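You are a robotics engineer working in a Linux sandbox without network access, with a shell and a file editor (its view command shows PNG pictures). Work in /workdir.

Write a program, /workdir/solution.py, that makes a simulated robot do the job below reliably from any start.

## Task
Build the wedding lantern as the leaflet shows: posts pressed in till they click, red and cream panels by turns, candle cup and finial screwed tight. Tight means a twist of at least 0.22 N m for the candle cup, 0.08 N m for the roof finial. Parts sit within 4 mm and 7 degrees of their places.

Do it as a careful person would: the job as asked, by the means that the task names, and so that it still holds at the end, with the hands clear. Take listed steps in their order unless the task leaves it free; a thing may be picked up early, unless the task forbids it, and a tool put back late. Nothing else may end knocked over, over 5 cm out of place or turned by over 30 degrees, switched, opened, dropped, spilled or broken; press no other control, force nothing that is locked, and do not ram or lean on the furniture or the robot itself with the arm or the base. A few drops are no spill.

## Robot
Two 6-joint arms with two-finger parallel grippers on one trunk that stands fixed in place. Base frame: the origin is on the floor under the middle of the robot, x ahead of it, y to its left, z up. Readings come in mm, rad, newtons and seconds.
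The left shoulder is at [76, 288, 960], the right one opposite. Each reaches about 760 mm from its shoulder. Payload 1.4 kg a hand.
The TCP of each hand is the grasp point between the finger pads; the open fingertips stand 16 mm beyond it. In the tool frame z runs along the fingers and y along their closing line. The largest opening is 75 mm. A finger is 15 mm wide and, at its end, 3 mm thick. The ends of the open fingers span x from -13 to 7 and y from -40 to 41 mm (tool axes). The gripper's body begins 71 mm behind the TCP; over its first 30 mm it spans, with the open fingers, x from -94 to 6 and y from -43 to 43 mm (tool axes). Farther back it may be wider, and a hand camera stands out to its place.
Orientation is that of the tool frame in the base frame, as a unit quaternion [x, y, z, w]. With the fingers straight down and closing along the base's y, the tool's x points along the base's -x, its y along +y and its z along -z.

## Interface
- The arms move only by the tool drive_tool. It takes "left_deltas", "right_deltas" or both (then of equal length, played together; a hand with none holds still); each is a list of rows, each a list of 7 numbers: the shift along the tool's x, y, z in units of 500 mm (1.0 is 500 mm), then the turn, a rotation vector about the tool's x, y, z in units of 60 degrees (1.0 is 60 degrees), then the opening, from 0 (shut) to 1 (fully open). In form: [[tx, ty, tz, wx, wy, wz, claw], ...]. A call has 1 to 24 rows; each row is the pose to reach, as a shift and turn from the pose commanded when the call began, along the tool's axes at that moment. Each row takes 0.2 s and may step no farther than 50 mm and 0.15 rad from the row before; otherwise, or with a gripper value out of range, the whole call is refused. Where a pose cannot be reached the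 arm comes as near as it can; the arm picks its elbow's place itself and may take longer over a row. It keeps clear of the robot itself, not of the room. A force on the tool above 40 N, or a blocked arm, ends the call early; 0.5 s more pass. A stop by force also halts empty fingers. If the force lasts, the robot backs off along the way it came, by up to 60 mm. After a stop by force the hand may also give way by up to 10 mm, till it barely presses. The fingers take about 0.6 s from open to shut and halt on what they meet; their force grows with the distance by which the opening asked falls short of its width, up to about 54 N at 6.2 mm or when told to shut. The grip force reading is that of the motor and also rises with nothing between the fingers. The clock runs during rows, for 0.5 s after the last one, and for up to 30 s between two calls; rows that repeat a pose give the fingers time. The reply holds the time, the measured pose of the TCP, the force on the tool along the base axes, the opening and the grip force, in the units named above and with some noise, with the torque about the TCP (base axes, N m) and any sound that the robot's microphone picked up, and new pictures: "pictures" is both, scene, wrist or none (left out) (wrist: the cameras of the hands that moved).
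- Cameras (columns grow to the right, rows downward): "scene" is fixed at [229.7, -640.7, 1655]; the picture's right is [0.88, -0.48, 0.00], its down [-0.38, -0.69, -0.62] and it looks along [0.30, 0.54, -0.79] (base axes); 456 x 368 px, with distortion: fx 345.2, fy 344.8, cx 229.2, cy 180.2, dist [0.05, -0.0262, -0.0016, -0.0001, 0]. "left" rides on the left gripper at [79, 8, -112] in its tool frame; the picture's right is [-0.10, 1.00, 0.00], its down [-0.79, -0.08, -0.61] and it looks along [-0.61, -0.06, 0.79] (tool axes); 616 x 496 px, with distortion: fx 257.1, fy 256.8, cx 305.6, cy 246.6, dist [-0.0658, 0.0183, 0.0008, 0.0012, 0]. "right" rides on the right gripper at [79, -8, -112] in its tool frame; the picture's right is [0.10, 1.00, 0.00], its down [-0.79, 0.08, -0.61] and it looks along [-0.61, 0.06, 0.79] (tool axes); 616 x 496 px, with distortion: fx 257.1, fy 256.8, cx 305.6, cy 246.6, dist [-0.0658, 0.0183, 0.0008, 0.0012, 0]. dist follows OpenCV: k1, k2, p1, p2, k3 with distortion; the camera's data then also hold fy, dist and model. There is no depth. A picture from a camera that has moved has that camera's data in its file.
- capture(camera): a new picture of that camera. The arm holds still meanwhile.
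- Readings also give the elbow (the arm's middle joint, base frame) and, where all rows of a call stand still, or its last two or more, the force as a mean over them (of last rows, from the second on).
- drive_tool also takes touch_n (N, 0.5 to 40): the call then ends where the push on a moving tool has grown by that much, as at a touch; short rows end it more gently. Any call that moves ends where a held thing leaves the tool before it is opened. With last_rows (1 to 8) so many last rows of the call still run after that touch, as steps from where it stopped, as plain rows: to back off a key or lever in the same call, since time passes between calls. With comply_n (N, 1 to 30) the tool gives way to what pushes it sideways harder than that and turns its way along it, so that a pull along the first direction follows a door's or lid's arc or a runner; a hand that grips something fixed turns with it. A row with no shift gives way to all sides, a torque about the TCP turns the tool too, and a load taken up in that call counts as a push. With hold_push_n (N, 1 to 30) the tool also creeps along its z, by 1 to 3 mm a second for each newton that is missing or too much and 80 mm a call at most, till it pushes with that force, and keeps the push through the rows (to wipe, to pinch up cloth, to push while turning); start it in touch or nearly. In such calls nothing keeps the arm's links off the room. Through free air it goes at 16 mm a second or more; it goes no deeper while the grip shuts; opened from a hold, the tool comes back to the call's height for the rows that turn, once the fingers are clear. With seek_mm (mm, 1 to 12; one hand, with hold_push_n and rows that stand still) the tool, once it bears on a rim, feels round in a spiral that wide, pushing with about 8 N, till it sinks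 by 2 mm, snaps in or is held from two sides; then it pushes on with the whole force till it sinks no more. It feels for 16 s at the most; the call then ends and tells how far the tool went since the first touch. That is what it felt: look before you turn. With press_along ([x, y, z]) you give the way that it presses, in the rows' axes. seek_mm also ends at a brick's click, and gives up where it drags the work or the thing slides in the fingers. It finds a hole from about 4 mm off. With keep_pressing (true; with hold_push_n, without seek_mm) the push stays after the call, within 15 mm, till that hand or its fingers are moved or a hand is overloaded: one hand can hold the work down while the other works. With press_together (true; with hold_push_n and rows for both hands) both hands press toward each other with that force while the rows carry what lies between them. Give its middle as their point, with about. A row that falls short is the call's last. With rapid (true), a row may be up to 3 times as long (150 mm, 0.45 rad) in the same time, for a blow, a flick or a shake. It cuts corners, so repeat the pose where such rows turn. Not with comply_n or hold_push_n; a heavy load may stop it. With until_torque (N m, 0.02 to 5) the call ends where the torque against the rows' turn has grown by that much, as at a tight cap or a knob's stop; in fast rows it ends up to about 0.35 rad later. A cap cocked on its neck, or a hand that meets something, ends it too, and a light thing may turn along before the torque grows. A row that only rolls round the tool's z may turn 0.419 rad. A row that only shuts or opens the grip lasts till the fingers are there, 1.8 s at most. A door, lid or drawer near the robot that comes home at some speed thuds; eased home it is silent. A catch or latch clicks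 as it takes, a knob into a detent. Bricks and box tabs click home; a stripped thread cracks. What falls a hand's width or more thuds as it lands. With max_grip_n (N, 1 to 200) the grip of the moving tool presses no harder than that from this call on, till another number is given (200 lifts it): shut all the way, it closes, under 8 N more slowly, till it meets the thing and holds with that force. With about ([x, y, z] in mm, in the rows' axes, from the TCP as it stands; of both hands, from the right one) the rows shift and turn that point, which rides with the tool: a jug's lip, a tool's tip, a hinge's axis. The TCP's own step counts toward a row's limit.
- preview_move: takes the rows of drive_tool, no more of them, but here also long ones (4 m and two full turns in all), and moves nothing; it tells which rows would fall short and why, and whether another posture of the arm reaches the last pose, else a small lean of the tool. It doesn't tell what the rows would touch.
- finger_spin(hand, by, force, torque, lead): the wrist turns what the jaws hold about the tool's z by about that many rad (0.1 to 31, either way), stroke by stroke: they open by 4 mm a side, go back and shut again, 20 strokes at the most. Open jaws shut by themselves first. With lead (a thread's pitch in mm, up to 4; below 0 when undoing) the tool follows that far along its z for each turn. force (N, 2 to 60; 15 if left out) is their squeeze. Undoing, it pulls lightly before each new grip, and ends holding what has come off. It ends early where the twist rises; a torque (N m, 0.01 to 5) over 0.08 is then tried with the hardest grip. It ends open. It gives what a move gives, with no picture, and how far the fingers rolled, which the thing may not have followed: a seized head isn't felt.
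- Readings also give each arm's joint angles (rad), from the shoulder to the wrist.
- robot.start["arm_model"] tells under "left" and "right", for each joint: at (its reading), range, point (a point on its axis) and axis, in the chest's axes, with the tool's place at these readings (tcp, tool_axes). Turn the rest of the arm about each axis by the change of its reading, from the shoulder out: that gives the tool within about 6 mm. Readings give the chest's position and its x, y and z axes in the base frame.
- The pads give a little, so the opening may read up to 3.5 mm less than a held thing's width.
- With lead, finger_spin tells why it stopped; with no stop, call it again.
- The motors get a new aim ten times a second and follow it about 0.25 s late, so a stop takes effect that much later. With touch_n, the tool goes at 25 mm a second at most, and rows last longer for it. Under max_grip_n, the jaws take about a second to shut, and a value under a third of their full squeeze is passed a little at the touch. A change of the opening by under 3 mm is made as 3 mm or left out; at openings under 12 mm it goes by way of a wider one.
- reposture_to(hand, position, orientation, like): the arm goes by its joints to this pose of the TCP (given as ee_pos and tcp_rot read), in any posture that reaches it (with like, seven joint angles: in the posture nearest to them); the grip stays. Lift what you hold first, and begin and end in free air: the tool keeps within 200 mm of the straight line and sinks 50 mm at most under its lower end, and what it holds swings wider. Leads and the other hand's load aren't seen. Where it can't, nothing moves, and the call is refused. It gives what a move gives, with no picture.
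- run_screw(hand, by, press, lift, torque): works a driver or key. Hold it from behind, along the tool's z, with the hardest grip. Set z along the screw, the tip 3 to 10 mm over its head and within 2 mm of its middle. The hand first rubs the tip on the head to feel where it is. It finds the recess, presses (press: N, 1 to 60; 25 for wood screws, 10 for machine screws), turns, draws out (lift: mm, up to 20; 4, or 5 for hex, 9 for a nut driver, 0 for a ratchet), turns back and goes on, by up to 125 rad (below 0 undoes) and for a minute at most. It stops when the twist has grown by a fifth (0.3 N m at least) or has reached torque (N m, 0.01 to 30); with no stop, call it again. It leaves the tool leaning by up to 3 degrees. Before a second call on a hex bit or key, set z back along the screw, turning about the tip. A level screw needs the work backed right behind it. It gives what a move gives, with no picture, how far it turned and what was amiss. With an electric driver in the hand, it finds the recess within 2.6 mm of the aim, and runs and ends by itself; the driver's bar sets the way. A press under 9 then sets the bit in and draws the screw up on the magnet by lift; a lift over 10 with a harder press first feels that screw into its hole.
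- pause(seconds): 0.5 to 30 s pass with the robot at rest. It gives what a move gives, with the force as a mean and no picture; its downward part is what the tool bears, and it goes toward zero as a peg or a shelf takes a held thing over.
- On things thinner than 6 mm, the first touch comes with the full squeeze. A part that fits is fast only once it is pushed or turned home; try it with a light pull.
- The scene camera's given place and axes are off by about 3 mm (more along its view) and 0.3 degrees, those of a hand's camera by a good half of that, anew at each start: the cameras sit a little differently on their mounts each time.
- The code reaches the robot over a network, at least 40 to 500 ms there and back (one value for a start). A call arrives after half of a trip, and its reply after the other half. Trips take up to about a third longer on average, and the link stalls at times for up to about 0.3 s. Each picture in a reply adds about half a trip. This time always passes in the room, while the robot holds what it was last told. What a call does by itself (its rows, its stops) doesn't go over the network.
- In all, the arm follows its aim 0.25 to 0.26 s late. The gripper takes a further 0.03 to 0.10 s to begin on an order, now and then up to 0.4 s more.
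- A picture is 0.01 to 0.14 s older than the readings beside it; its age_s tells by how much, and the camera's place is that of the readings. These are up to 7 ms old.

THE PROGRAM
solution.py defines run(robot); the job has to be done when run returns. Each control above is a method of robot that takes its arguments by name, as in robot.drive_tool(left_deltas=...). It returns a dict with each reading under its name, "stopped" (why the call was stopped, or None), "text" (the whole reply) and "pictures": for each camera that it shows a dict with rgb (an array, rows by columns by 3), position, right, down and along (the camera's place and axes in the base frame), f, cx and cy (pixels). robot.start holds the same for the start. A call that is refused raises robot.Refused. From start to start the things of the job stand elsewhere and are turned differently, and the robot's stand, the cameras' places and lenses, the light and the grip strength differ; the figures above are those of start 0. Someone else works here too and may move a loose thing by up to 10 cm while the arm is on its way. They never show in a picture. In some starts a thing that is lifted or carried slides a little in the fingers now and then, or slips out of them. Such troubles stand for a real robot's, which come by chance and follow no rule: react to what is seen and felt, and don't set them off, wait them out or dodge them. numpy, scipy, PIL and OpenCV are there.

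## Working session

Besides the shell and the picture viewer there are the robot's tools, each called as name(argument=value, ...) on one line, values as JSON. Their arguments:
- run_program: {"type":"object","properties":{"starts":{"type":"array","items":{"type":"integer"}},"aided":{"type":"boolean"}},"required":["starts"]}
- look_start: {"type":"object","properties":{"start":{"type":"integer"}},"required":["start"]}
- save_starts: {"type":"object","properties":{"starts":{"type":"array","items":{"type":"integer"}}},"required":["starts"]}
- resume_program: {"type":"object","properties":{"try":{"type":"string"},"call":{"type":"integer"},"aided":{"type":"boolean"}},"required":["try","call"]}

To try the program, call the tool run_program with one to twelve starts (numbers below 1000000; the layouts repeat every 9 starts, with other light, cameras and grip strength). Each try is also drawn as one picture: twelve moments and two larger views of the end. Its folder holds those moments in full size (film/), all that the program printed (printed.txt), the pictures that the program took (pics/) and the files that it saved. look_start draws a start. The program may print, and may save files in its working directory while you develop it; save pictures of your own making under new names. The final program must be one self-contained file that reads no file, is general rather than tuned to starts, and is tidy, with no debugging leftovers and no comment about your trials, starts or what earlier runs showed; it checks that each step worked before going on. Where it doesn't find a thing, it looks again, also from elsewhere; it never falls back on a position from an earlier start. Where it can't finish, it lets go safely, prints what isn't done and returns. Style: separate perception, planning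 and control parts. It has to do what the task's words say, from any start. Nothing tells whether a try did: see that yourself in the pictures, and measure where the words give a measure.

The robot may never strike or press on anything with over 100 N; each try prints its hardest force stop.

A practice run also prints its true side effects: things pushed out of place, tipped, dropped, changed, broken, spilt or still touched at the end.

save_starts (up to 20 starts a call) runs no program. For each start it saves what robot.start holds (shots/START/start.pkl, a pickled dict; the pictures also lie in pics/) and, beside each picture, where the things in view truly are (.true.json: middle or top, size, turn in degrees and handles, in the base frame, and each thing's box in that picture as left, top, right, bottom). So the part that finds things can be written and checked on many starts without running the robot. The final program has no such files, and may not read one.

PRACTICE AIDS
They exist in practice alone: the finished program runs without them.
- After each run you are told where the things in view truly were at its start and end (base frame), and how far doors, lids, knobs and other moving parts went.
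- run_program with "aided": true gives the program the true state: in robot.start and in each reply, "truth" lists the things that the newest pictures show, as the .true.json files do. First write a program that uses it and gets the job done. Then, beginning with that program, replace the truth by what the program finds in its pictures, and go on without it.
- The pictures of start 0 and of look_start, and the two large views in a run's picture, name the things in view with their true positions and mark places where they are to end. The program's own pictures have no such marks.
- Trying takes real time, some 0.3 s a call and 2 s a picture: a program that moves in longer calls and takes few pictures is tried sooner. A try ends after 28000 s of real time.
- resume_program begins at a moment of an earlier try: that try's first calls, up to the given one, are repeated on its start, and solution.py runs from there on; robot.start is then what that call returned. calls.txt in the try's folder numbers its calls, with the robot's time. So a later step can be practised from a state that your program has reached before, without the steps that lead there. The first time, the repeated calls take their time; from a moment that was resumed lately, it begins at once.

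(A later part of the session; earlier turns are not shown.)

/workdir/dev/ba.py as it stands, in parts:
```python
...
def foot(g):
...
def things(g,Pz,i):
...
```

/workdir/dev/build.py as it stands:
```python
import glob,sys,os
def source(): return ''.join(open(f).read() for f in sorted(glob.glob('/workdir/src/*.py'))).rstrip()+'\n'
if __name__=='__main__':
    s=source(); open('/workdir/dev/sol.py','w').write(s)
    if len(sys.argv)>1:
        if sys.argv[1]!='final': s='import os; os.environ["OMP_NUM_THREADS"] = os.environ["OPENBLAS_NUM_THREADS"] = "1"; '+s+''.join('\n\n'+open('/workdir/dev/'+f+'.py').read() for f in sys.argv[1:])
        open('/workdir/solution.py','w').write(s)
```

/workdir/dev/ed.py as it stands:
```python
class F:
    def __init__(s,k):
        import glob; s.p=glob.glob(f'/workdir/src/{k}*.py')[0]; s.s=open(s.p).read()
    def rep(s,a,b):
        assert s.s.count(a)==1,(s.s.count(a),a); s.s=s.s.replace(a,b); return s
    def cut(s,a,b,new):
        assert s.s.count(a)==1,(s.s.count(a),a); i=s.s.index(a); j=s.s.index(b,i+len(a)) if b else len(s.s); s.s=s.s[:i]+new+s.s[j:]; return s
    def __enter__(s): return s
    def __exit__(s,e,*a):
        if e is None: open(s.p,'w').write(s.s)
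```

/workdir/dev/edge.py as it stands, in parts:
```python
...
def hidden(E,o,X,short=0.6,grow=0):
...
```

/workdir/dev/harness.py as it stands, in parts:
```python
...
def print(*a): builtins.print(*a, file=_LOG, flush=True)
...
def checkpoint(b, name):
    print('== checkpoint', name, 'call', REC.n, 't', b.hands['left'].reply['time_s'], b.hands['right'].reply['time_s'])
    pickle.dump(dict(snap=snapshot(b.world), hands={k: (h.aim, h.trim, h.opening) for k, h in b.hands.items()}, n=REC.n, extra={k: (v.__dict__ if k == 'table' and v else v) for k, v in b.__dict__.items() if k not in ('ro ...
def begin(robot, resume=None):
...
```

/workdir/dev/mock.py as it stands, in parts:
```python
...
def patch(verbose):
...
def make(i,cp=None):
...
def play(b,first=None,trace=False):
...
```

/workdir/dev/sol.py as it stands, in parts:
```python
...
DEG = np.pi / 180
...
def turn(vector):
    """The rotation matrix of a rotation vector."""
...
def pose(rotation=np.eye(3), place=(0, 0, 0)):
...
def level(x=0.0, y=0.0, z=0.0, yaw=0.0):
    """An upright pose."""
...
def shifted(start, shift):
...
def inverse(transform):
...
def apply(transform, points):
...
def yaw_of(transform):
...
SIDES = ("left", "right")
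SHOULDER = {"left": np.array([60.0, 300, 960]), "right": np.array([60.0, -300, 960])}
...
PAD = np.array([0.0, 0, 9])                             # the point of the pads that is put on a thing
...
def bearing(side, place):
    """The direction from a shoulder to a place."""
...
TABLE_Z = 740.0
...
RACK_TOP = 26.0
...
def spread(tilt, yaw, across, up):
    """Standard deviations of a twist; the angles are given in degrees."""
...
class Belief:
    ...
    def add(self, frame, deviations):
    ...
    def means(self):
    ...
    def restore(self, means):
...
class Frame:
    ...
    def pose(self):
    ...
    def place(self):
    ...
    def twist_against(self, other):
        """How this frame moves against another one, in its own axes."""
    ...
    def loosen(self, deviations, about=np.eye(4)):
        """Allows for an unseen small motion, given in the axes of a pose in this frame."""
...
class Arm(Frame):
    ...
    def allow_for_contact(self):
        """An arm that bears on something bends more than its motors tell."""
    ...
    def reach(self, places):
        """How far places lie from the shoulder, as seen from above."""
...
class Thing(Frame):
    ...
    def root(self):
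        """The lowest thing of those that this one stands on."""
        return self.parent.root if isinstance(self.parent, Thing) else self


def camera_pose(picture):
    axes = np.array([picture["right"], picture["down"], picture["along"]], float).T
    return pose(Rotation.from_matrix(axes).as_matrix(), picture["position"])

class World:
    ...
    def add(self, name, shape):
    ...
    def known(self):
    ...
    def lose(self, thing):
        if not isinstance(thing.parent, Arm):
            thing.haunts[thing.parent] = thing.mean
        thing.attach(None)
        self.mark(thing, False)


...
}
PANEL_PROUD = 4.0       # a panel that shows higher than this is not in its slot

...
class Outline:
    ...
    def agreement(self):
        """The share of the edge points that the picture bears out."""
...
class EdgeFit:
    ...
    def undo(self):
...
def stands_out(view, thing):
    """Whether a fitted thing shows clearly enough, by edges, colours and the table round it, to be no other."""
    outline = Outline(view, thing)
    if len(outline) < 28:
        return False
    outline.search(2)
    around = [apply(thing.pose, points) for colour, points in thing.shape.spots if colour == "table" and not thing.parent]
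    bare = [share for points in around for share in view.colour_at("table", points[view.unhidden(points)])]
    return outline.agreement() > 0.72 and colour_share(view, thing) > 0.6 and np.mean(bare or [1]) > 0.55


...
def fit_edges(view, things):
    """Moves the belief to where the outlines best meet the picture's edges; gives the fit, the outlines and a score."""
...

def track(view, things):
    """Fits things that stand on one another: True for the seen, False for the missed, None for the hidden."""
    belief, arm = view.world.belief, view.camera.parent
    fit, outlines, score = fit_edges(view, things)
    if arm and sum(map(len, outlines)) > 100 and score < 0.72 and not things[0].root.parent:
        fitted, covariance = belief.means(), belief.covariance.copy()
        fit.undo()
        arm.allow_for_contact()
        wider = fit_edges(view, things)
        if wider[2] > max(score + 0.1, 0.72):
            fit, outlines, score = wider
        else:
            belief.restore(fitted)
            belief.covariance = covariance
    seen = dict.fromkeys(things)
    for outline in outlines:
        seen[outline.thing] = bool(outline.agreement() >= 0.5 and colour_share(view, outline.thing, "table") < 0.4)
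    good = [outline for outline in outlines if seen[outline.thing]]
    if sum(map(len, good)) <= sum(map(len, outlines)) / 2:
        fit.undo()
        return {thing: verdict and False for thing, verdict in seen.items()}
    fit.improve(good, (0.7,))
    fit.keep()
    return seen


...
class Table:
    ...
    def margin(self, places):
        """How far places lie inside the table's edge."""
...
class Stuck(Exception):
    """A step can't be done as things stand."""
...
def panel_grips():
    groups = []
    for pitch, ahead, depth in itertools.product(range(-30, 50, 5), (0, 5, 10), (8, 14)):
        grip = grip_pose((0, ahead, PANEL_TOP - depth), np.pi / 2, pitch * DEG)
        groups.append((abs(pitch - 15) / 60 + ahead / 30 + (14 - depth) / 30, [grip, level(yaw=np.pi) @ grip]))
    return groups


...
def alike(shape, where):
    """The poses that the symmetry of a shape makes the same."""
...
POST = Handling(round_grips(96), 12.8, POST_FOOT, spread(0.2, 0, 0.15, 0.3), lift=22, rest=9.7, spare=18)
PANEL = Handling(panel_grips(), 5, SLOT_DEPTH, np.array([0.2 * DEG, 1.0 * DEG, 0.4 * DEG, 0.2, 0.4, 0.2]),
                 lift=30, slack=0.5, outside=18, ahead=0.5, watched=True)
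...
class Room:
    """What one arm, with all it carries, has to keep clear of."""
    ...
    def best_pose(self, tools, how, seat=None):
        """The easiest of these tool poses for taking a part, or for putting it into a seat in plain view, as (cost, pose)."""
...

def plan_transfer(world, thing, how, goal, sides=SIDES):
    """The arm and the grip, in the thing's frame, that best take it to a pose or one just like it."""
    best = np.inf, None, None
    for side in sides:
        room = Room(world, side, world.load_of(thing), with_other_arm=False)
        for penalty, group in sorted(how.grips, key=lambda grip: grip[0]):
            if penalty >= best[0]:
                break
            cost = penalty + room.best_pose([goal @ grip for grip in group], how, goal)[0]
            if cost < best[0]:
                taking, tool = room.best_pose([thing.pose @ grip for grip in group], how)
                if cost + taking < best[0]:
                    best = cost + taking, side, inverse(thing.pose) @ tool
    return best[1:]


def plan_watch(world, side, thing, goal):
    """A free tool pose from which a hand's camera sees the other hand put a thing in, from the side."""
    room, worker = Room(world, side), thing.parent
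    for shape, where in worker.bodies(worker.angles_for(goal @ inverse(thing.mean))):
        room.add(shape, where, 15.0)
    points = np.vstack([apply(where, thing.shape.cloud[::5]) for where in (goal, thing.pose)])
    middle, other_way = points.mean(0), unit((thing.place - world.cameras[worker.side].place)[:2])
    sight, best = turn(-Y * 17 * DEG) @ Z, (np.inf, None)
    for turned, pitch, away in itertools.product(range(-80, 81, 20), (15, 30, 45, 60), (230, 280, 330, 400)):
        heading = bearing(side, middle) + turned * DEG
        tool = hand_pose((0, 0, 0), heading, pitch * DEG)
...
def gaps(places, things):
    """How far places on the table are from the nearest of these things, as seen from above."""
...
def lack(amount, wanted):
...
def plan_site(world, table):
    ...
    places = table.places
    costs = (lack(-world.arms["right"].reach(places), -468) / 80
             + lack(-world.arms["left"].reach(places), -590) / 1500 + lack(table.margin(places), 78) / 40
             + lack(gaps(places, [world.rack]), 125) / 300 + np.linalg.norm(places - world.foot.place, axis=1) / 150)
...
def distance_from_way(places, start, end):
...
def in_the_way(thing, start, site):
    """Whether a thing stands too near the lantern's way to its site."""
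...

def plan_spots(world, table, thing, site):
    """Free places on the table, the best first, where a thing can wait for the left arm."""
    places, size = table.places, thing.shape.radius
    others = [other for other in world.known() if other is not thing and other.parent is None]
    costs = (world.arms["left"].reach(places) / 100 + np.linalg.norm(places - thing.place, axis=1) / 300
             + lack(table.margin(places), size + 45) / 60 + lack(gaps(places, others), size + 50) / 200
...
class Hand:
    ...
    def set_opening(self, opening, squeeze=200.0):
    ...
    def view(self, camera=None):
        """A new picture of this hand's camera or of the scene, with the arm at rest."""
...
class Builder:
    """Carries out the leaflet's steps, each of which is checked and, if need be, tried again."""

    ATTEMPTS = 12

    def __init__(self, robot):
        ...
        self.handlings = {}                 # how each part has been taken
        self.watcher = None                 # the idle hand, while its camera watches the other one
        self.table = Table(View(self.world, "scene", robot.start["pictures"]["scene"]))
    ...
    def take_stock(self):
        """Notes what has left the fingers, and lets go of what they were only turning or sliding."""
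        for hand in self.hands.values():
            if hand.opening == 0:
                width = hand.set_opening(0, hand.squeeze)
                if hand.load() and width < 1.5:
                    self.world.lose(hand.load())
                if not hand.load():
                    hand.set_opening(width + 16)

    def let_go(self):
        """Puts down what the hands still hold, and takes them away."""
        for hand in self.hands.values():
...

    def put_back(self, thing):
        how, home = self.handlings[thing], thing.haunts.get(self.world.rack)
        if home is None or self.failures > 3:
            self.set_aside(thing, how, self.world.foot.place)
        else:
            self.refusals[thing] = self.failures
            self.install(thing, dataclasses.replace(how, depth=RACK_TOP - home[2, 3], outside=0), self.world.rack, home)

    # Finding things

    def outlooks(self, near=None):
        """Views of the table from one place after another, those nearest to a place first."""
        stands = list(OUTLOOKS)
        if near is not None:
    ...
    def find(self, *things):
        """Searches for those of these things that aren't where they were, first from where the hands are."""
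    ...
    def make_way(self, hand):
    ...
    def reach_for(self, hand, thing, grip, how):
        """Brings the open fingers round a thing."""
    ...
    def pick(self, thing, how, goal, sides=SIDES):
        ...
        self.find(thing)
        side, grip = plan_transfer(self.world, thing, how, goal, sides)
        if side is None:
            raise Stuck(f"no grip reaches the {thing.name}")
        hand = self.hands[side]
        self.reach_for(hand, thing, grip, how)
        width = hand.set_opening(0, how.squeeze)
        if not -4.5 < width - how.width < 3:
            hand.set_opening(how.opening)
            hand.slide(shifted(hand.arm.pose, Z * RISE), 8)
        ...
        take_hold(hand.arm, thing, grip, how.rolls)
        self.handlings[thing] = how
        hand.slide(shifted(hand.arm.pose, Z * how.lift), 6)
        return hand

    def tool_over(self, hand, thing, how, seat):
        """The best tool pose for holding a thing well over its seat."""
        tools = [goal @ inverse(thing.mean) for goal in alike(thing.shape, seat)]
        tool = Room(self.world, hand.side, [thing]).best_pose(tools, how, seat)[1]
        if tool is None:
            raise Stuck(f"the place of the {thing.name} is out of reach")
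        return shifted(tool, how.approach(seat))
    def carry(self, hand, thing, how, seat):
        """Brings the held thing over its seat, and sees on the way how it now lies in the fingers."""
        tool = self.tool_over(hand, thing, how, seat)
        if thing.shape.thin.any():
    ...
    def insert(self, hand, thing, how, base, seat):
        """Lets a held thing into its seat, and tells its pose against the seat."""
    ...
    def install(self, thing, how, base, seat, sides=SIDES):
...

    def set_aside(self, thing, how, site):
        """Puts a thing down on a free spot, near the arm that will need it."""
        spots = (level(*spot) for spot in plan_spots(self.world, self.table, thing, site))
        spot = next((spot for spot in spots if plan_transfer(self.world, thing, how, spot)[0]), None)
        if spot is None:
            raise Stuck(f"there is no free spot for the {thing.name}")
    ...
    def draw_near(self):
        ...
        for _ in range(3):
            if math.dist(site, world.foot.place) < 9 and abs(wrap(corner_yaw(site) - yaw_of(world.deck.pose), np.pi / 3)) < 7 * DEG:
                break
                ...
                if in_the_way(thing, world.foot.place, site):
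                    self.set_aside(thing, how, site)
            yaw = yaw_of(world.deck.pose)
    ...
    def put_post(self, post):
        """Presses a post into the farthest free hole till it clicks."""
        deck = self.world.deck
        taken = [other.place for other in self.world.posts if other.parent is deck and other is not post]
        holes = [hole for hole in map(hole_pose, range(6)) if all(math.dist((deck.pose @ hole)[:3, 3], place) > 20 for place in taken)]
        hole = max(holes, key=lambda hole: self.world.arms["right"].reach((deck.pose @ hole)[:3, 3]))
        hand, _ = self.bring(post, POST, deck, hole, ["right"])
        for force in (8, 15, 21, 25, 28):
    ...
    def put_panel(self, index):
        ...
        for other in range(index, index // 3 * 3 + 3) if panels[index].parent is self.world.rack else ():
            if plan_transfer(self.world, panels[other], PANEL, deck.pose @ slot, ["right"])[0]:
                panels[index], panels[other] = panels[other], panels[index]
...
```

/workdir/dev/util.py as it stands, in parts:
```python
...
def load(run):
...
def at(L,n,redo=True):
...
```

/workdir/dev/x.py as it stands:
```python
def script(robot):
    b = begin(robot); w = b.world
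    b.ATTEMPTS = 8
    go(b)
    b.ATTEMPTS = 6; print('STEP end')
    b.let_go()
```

View /workdir/runs/027_start35/film.png

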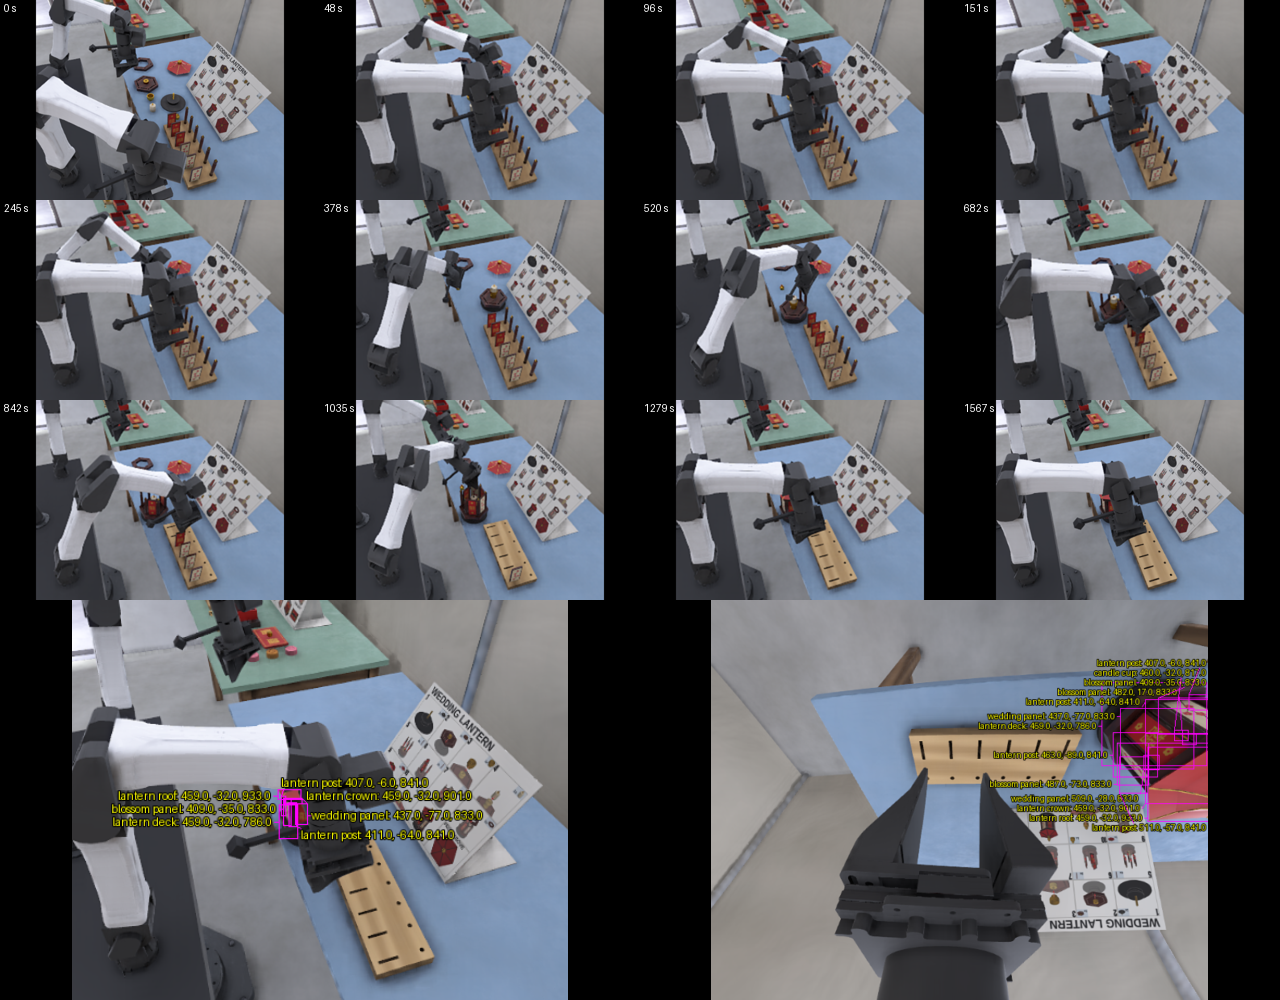

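```bash
cd /workdir/dev; python3 - <<'EOF'
from ed import F
with F('e') as f:
    f.rep('itertools.product(range(-30, 50, 5), (0, 5, 10), (8, 14))','itertools.product(range(-15, 60, 5), (0, 5, 9), (5, 9, 14))')
    f.rep('''    costs = (lack(-world.arms["right"].reach(places), -468) / 80
             + lack(-world.arms["left"].reach(places), -590) / 1500 + lack(table.margin(places), 78) / 40''','''    costs = (lack(-world.arms["right"].reach(places), -466) / 55
             + lack(-world.arms["left"].reach(places), -590) / 1500 + lack(table.margin(places), 78) / 45''')
    f.rep('''def plan_watch(world''','''def plan_putting(world, thing, how, goal):
    """The best tool pose for putting a held thing at a pose or one just like it, or None."""
    tools = [where @ inverse(thing.mean) for where in alike(thing.shape, goal)]
    return Room(world, thing.parent.side, [thing], with_other_arm=False).best_pose(tools, how, goal)[1]


def can_bring(world, thing, how, goal, sides=SIDES):
    """Whether a hand can take a thing to a pose; if it is held, then in its present grip."""
    if thing.is_held:
        return plan_putting(world, thing, how, goal) is not None
    return plan_transfer(world, thing, how, goal, sides)[0] is not None


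def plan_watch(world''')
    f.rep('''    """Free places on the table, the best first, where a thing can wait for the left arm."""
    places, size = table.places, thing.shape.radius''','''    """Free places on the table, the best first, where a thing can wait for the left arm or the one that holds it."""
    places, size, arm = table.places, thing.shape.radius, thing.parent if thing.is_held else world.arms["left"]''')
    f.rep('''    costs = (world.arms["left"].reach(places) / 100 +''','''    costs = (arm.reach(places) / 100 +''')
with F('c') as f:
    f.rep('''        return self.parent.root if isinstance(self.parent, Thing) else self
''','''        return self.parent.root if isinstance(self.parent, Thing) else self

    @property
    def is_held(self):
        return isinstance(self.parent, Arm)
''')
    f.rep('if not isinstance(thing.parent, Arm):','if not thing.is_held:')
with F('g') as f:
    f.rep('ATTEMPTS = 12','ATTEMPTS = 16')
    f.rep('''        self.watcher = None                 #''','''        self.misheld = set()                # what lies so in the fingers that it can't reach its place
        self.watcher = None                 #''')
    f.rep('''        """Notes what has left the fingers, and lets go of what they were only turning or sliding."""''','''        """Notes what has left the fingers, and lets go of what they hold badly or were only turning or sliding."""''')
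    f.rep('''                    hand.set_opening(width + 16)
''','''                    hand.set_opening(width + 16)
                if hand.load() in self.misheld:
                    self.put_back(hand.load())
''')
    f.rep('''        how, home = self.handlings[thing], thing.haunts.get(self.world.rack)
''','''        how, home = self.handlings[thing], thing.haunts.get(self.world.rack)
        self.make_way(self.hands[thing.parent.side])
''')
    f.rep('''        for hand in self.hands.values():
            if hand.load() is thing:
                return hand
        self.find(thing)''','''        if thing.is_held:
            return self.hands[thing.parent.side]
        self.find(thing)''')
    f.rep('''        self.handlings[thing] = how
''','''        self.handlings[thing] = how
        self.misheld.discard(thing)
''')
    f.rep('''    def tool_over(self, hand, thing, how, seat):''','''    def tool_over(self, thing, how, seat):''')
    f.rep('''        tools = [goal @ inverse(thing.mean) for goal in alike(thing.shape, seat)]
        tool = Room(self.world, hand.side, [thing]).best_pose(tools, how, seat)[1]
        if tool is None:
''','''        tool = plan_putting(self.world, thing, how, seat)
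        if tool is None:
            self.misheld.add(thing)
''')
    f.s=f.s.replace('self.tool_over(hand, thing','self.tool_over(thing')
    f.rep('if plan_transfer(self.world, thing, how, spot)[0]), None)','if can_bring(self.world, thing, how, spot)), None)')
    f.rep('''if plan_transfer(self.world, panels[other], PANEL, deck.pose @ slot, ["right"])[0]:''','''if can_bring(self.world, panels[other], PANEL, deck.pose @ slot, ["right"]):''')
    f.rep('''        """Presses a post into the farthest free hole till it clicks."""
        deck = self.world.deck
''','''        """Presses a post into the farthest free hole within reach till it clicks."""
        deck = self.world.deck
        self.find(deck, post)
''')
    f.rep('''        hole = max(holes, key=lambda hole: self.world.arms["right"].reach((deck.pose @ hole)[:3, 3]))
''','''        holes.sort(key=lambda hole: -self.world.arms["right"].reach((deck.pose @ hole)[:3, 3]))
        hole = next((hole for hole in holes if can_bring(self.world, post, POST, deck.pose @ hole, ["right"])), holes[0])
''')
    f.rep('math.dist(site, world.foot.place) < 9 and','math.dist(site, world.foot.place) < 8 and')
with F('d') as f:
    f.cut('def track(view, things):','    seen = dict.fromkeys(things)','''def fit_freely(view, things):
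    """As fit_edges, but allows for an arm that bends more than thought and for things moved on the table."""
    belief, arm, root = view.world.belief, view.camera.parent, things[0].root
    expected = inverse(view.camera.pose) @ root.pose
    link = root.twist_against(view.camera)[3:5]
    doubt = link @ belief.covariance @ link.T + np.eye(2)
    fit, outlines, score = fit_edges(view, things)
    if root.parent:
        return fit, outlines
    if arm and sum(map(len, outlines)) > 100 and score < CLEAR_MATCH:
        fitted, covariance = belief.means(), belief.covariance.copy()
        fit.undo()
        arm.allow_for_contact()
        wider = fit_edges(view, things)
        if wider[2] > max(score + 0.1, CLEAR_MATCH):
            fit, outlines, score = wider
        else:
            belief.restore(fitted)
            belief.covariance = covariance
    move = inverse(view.camera.pose @ expected) @ root.pose
    if move[:2, 3] @ np.linalg.solve(doubt, move[:2, 3]) > 2.5 ** 2:
        fit.undo()
        if score > CLEAR_MATCH:
            root.mean = root.mean @ level(*move[:2, 3], 0, yaw_of(move))
            root.loosen(spread(0, 3 * bool(root.shape.period), 8, 0))
            fit, outlines, _ = fit_edges(view, things)
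    return fit, outlines


def track(view, things):
    """Fits things that stand on one another: True for the seen, False for the missed, None for the hidden."""
    fit, outlines = fit_freely(view, things)
''')
    f.rep('outline.agreement() > 0.72 and','outline.agreement() > CLEAR_MATCH and')
    f.rep('''PANEL_PROUD = 4.0 ''','''CLEAR_MATCH = 0.72      # the share of a thing's edge points that a picture bears out where it is beyond doubt
PANEL_PROUD = 4.0 ''')
EOF
python3 build.py; cat > t28.py <<'EOF'
from util import *
import sys
for a in sys.argv[1:]:
    run,n=a.split('#'); L=load(run); w=L['w']; l=L['by'][int(n)]; restore(w,l['snap']); c0=w.cameras[l['name']].place.copy(); v=at(L,int(n))
    print(a,{t.name:s for t,s in v.seen.items() if s is not None},'cam moved',v.camera.place-c0,[(t.name,t.place) for t in v.first],[(t['centre']) for t in l['truth'] if any(f.name in t['name'] for f in v.first)])
EOF
OMP_NUM_THREADS=1 python3 t28.py 27.30#13 27.31#37 27.38#80 27.31#54
```

```text
27.30#13 {'deck': True, 'roof': True, 'crown': True} cam moved [0.14 0.47 1.4 ] [('deck', array([521.1 ,  98.25, 739.85]))] [[524.0, 93.0, 756.0]]
27.31#37 {'deck': True, 'foot': True, 'candle cup': True, 'candle': True, 'finial': True} cam moved [-4.52  1.39  2.75] [('foot', array([554.86, -93.39, 740.05])), ('deck', array([554.65, -98.04, 813.16]))] [[562.0, -99.0, 830.0]]
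27.38#80 {'deck': True, 'candle cup': True, 'post 1': True, 'roof': True, 'candle': True} cam moved [ 4.46 -0.27  1.24] [('deck', array([559.43, -78.76, 769.63])), ('candle cup', array([558.85, -79.12, 806.93]))] [[560.0, -83.0, 787.0], [559.0, -83.0, 822.0]]
27.31#54 {'candle cup': False, 'deck': True, 'candle': True, 'roof': True, 'crown': True, 'finial': True} cam moved [-0.06  0.21 -0.25] [('candle cup', array([451.15,  -1.7 , 739.85]))] [[456.0, 76.0, 754.0]]
```

```bash
cd /workdir/dev; python3 - <<'EOF'
from ed import F
with F('d') as f:
    f.rep('''    def undo(self):
        self.belief.restore(self.prior)
''','''    def undo(self):
        self.belief.restore(self.prior)
        self.step[:] = 0
''')
EOF
python3 build.py; cat > mock2.py <<'EOF'
from mock import *
patch(False)
sol.print=lambda *a:print('    !',*a)
Builder.ATTEMPTS=3
for i in map(int,sys.argv[1:]):
    b=make(i); w=b.world; rg=np.random.default_rng(i+1000); moved=set(); pk=b.pick; log=[]
    def pick(thing,how,goal,sides=SIDES):
        if thing.parent is None and thing not in moved:
            moved.add(thing)
            if rg.random()<.6:
                for _ in range(50):
                    p=thing.place+turn(Z*rg.uniform(0,6.3))@X*rg.uniform(30,100); r=np.linalg.norm(thing.shape.cloud[:,:2],axis=1).max()
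                    if b.table.margin(p)>r and gaps(p[None],[t for t in w.known() if t is not thing and (t.parent is None or t is w.deck)])[0]>r+12 and min(a.reach(p) for a in w.arms.values())<700:
                        thing.mean=shifted(thing.mean,p-thing.place); log.append((thing.name,p[:2].round().tolist())); raise Stuck('moved')
        new=not thing.is_held; h=pk(thing,how,goal,sides)
        if new and rg.random()<.15 and (thing,1) not in moved:
            moved.add((thing,1)); a=rg.uniform(-15,15); SW[thing]=a; log.append((thing.name,round(a)))
        return h
    SW={}
    def slip(v,t):
        if t in SW: t.mean=level(*PAD)@pose(turn(Y*SW.pop(t)*DEG))@level(*-PAD)@t.mean
        return True
    sol.follow_slip=slip; sol.print=lambda *a:'moved' in a[0] or print('    !',*a,log[-1:])
    b.pick=pick; print(i,end=''); play(b)
EOF
(OMP_NUM_THREADS=1 timeout 560 python3 mock2.py $(seq 0 2 26) > /tmp/m1.txt 2>&1 & OMP_NUM_THREADS=1 timeout 560 python3 mock2.py $(seq 1 2 27) > /tmp/m2.txt 2>&1; wait); cat /tmp/m1.txt /tmp/m2.txt | sed 's/ calls.*//' | uniq | cut -c1-160
```

```text
0  t 1393
2    ! post 1: the place of the post 1 is out of reach [('post 1', -14)]
  t 1472
4    ! cream panel 2: the place of the cream panel 2 is out of reach [('cream panel 2', -14)]
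  t 1507
6    ! red panel 1: the place of the red panel 1 is out of reach [('red panel 1', 9)]
    ! cream panel 2: the place of the cream panel 2 is out of reach [('cream panel 2', -10)]
  t 1566
8    ! post 2: the place of the post 2 is out of reach [('post 2', -14)]
    ! post 2: the place of the post 2 is out of reach [('post 2', -14)]
  FAILED post 2
  t 465
10  t 1415
12  t 1403
14    ! the deck: no grip reaches the deck [('deck', [634.0, 67.0])]
    ! the deck: no grip reaches the deck [('deck', [634.0, 67.0])]
  FAILED the deck
  t 19
16  t 1437
18    ! the deck: the place of the deck is out of reach [('deck', 12)]
    ! the deck: there is no free spot for the deck [('deck', 12)]
  FAILED the deck
  t 54
20  t 1407
22  t 1425
24  t 1393
26  t 1438
1    ! the deck: the place of the deck is out of reach [('deck', -9)]
    ! the deck: there is no free spot for the deck [('deck', -9)]
  FAILED the deck
  t 55
3  t 1422
5  t 1454
7  t 1402
9  t 1396
11  t 1395
13  t 1392
15  t 1414
17  t 1373
19  t 1433
21  t 1412
23  t 1465
25  t 1421
27  t 1416
```

```bash
cd /workdir/dev; python3 - <<'EOF'
from ed import F
with F('e') as f:
    f.cut('def plan_spots(world',None,'''def plan_spots(world, table, thing, site, arm):
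    """Free places on the table, the best first, where a thing can wait for an arm out of the lantern's way."""
    places, size = table.places, thing.shape.radius
    room = gaps(places, [other for other in world.known() if other is not thing])
    costs = (arm.reach(places) / 100 + np.linalg.norm(places - thing.place, axis=1) / 300
             + lack(table.margin(places), size + 45) / 60 + lack(room, size + 50) / 200
             + lack(gaps(places, [world.rack]), size + 110) / 1000
             + lack(np.linalg.norm(places - site, axis=1), size + 150) / 400
             + lack(distance_from_way(places, world.foot.place, site), size + 100) / 20)
    for other in (world.crown, world.roof):
        if other is not thing and other.parent is None:
            costs += lack(distance_from_way(places, SHOULDER["left"] * [1, 1, 0] + Z * TABLE_Z, other.place), size + 90) / 1500
    costs[(room < size + 6) | (table.margin(places) < 0.7 * size) | (arm.reach(places) > 660)] = np.inf
    while costs.min() < np.inf:
        spot = places[costs.argmin()]
        costs[np.linalg.norm(places - spot, axis=1) < 25] = np.inf
        yield level(*spot)


''')
    f.rep('''def plan_transfer(world, thing, how, goal, sides=SIDES):
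    """The arm and the grip, in the thing's frame, that best take it to a pose or one just like it."""
    best = np.inf, None, None
''','''def plan_transfer(world, thing, how, goal, sides=SIDES, start=None):
    """The arm and the grip, in the thing's frame, that best take it to a pose or one just like it."""
    best, start = (np.inf, None, None), thing.pose if start is None else start
''')
    f.rep('room.best_pose([thing.pose @ grip for grip in group], how)','room.best_pose([start @ grip for grip in group], how)')
    f.rep('side, inverse(thing.pose) @ tool','side, inverse(start) @ tool')
with F('g') as f:
    f.rep('''        self.misheld = set()                # what lies so in the fingers that it can't reach its place
''','''        self.misholds = collections.Counter()   # how often each part has lain so in the fingers that it fell short
''')
    f.rep('if hand.load() in self.misheld:','if self.misholds[hand.load()] % 3 == 2:')
    f.rep('''        self.handlings[thing] = how
        self.misheld.discard(thing)
''','''        self.handlings[thing], self.misholds[thing] = how, 0
''')
    f.rep('self.misheld.add(thing)','self.misholds[thing] += 1')
    f.cut('    def put_back(self, thing):','    # Finding things','''    def put_back(self, thing):
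        """Puts a held thing into a free seat of the rack if it came from there, or else on the table."""
        how, rack = self.handlings[thing], self.world.rack
        self.make_way(self.hands[thing.parent.side])
        for other, used in self.handlings.items():
            if used is how and rack in other.haunts and other.parent is not rack:
                home = other.haunts[rack]
                back = dataclasses.replace(how, depth=RACK_TOP - home[2, 3], outside=0, rest=2)
                if can_bring(self.world, thing, back, rack.pose @ home):
                    return self.install(thing, back, rack, home)
        self.set_aside(thing, how, plan_spots(self.world, self.table, thing, self.world.foot.place, thing.parent))

''')
    f.rep('''        side, grip = plan_transfer(self.world, thing, how, goal, sides)
        if side is None:
            raise Stuck(f"no grip reaches the {thing.name}")
        hand = self.hands[side]
        self.reach_for(hand, thing, grip, how)
        width''','''        side, grip = plan_transfer(self.world, thing, how, goal, sides)
        if side is None:
            if thing.parent is None:
                self.pass_on(thing, how, goal)
            raise Stuck(f"no grip takes the {thing.name} straight to its place")
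        hand = self.hands[side]
        self.reach_for(hand, thing, grip, how)
        width''')
    f.cut('    def set_aside(self, thing, how, site):','        if spot is None:','''    def pass_on(self, thing, how, goal):
        """Puts a thing where a hand can take it to its goal."""
        arm = min(self.world.arms.values(), key=lambda arm: arm.reach(goal[:3, 3]))
        spots = plan_spots(self.world, self.table, thing, self.world.foot.place, arm)
        self.set_aside(thing, how, (spot for spot in spots if plan_transfer(self.world, thing, how, goal, start=spot)[0]))

    def set_aside(self, thing, how, spots):
        """Puts a thing down on the first of these spots that a hand can take it to."""
        spot = next((spot for spot in spots if can_bring(self.world, thing, how, spot)), None)
''')
    f.rep('self.set_aside(thing, how, site)','self.set_aside(thing, how, plan_spots(world, self.table, thing, site, world.arms["left"]))')
EOF
sed -i "s/'refusals', 'handlings')/'refusals', 'handlings', 'misholds')/" harness.py
python3 build.py; sed -i 's/ATTEMPTS=3/ATTEMPTS=6/' mock2.py
(OMP_NUM_THREADS=1 timeout 570 python3 mock2.py 8 14 $(seq 28 2 50) > /tmp/m1.txt 2>&1 & OMP_NUM_THREADS=1 timeout 570 python3 mock2.py 18 1 $(seq 29 2 51) > /tmp/m2.txt 2>&1; wait); cat /tmp/m1.txt /tmp/m2.txt | sed 's/ calls.*//' | uniq | cut -c1-160 | grep -vE "^[0-9]+  t"
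```

```text
8    ! post 2: the place of the post 2 is out of reach [('post 2', -14)]
  t 1395
14    ! the deck: no grip takes the deck straight to its place [('deck', [634.0, 67.0])]
  t 1521
28    ! cream panel 2: the place of the cream panel 2 is out of reach [('cream panel 2', 12)]
    ! cream panel 2: the place of the cream panel 2 is out of reach [('cream panel 2', 12)]
  t 1469
46    ! the deck: the place of the deck is out of reach [('deck', 8)]
    ! the deck: the place of the deck is out of reach [('deck', 8)]
    ! the deck: there is no free spot for the deck [('deck', 8)]
  FAILED the deck
  t 58
50    ! the deck: no grip takes the deck straight to its place [('deck', [610.0, 97.0])]
    ! post 3: the place of the post 3 is out of reach [('post 3', -8)]
    ! cream panel 3: the place of the cream panel 3 is out of reach [('cream panel 3', 13)]
  t 1578
18    ! the deck: the place of the deck is out of reach [('deck', 12)]
    ! the deck: the place of the deck is out of reach [('deck', 12)]
    ! the deck: there is no free spot for the deck [('deck', 12)]
  FAILED the deck
  t 57
1    ! the deck: the place of the deck is out of reach [('deck', -9)]
    ! the deck: the place of the deck is out of reach [('deck', -9)]
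    ! the candle cup: the place of the candle cup is out of reach [('candle cup', -10)]
  t 1558
29    ! post 2: the place of the post 2 is out of reach [('post 2', -10)]
  t 1396
35    ! red panel 1: the place of the red panel 1 is out of reach [('red panel 1', 14)]
    ! red panel 1: the place of the red panel 1 is out of reach [('red panel 1', 14)]
    ! cream panel 2: the place of the cream panel 2 is out of reach [('cream panel 2', 14)]
  t 1569
39    ! red panel 1: the place of the red panel 1 is out of reach [('red panel 1', -12)]
    ! red panel 1: the place of the red panel 1 is out of reach [('red panel 1', -12)]
  t 1499
47    ! cream panel 2: the place of the cream panel 2 is out of reach [('cream panel 2', -13)]
    ! cream panel 2: the place of the cream panel 2 is out of reach [('cream panel 2', -13)]
  t 1473
49    ! red panel 1: the place of the red panel 1 is out of reach [('red panel 1', -11)]
    ! red panel 1: the place of the red panel 1 is out of reach [('red panel 1', -11)]
  t 1487
51    ! bringing the lantern within reach: the place of the finial is out of reach [('finial', -13)]
    ! red panel 1: the fingers missed the red panel 1 [('post 3', -7)]
  FAILED red panel 1
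  t 764
```

```bash
cd /workdir/dev; python3 - <<'EOF'
from ed import F
with F('g') as f:
    f.rep('''        self.set_aside(thing, how, plan_spots(self.world, self.table, thing, self.world.foot.place, thing.parent))
''','''        spots = list(plan_spots(self.world, self.table, thing, self.world.foot.place, thing.parent))
        leans = np.outer((0, 8, -8, 15, -15), turn(Z * bearing(thing.parent.side, thing.place)) @ Y * DEG)
        self.set_aside(thing, how, (spot @ pose(turn(lean)) for lean in leans for spot in spots))
''')
EOF
python3 build.py; cp mock2.py mock3.py; cat >> mock3.py <<'EOF'
    print([(t.name,t.parent and getattr(t.parent,'name','arm'),t.place) for t in w.posts+w.panels[:2]], apply(w.arms['right'].pose,PAD))
EOF
(OMP_NUM_THREADS=1 timeout 570 python3 mock2.py 46 18 > /tmp/m1.txt 2>&1 & OMP_NUM_THREADS=1 timeout 570 python3 mock3.py 51 > /tmp/m2.txt 2>&1; wait); cat /tmp/m1.txt /tmp/m2.txt | sed 's/ least.*//' | uniq | cut -c1-700
```

```text
46    ! the deck: the place of the deck is out of reach [('deck', 8)]
    ! the deck: the place of the deck is out of reach [('deck', 8)]
  t 1466 calls 819 pics 216 cpu 33
18    ! the deck: the place of the deck is out of reach [('deck', 12)]
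    ! the deck: the place of the deck is out of reach [('deck', 12)]
  t 1497 calls 834 pics 219 cpu 33
51    ! bringing the lantern within reach: the place of the finial is out of reach [('finial', -13)]
    ! red panel 1: the fingers missed the red panel 1 [('post 3', -7)]
  FAILED red panel 1
  t 764 calls 410 pics 105 cpu 23
[('post 1', 'deck', array([532.15, -69.67, 776.5 ])), ('post 2', 'deck', array([484.07, -37.24, 776.5 ])), ('post 3', 'deck', array([ 528.11, -127.53,  776.5 ])), ('post 4', 'deck', array([431.94, -62.67, 776.5 ])), ('post 5', 'deck', array([ 475.98, -152.96,  776.5 ])), ('post 6', 'deck', array([ 427.9 , -120.53,  776.5 ])), ('red panel 1', 'rack', array([ 464.41, -235.97,  745.  ])), ('red panel 2', 'rack', array([ 455.03, -289.15,  745.  ]))] [ 469.3  -236.82  874.98]
```

```bash
cd /workdir/dev; sed -e 's/^Builder.ATTEMPTS=6/Builder.ATTEMPTS=3; _so=Hand.set_opening\ndef so(h,o,s=200.):\n    r=_so(h,o,s)\n    if o==0 and h.robot.t>700: print(h.side,r,apply(h.arm.pose,PAD),h.world.crown.place,h.world.finial.place,h.load() and h.load().name)\n    return r\nHand.set_opening=so/' mock2.py > mock3.py; OMP_NUM_THREADS=1 python3 mock3.py 51 | cut -c1-200
```

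```text
51    ! bringing the lantern within reach: the place of the finial is out of reach [('finial', -13)]
right 23 [ 469.32 -236.85  846.99] [548.7  347.51 740.  ] [ 471.87 -237.29  835.84] finial
    ! red panel 1: the fingers missed the red panel 1 [('post 3', -7)]
right 23 [ 469.32 -236.85  846.99] [548.7  347.51 740.  ] [ 471.87 -237.29  835.84] finial
    ! red panel 1: the fingers missed the red panel 1 [('post 3', -7)]
right 23 [ 469.32 -236.85  846.99] [548.7  347.51 740.  ] [ 471.87 -237.29  835.84] finial
    ! red panel 1: the fingers missed the red panel 1 [('post 3', -7)]
  FAILED red panel 1
  t 736 calls 386 pics 99 cpu 17 least 0.16 20/9 46/64 275/47 39/63 66/63 30/58 40/58 35/38 34/35 38/39 38/54 42/57
```

```bash
cd /workdir/dev; python3 - <<'EOF'
from ed import F
with F('g') as f:
    f.rep('if in_the_way(thing, world.foot.place, site):','if thing.is_held or in_the_way(thing, world.foot.place, site):')
EOF
sed -i 's/b.ATTEMPTS = 8/b.ATTEMPTS = 12/' x.py; python3 build.py harness x; OMP_NUM_THREADS=1 python3 mock2.py 51 | cut -c1-100; cd /tmp; python3 -c "
import sys; sys.path.insert(0,'/workdir'); import solution"; rm -rf /workdir/runs/02[0-4]_*/looks
```

```text
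51    ! bringing the lantern within reach: the place of the finial is out of reach [('finial', -13)]
  t 1439 calls 808 pics 208 cpu 31 least 0.12 20/9 46/64 275/47 39/63 77/33 20/61 33/56 34/38 30/35 
```

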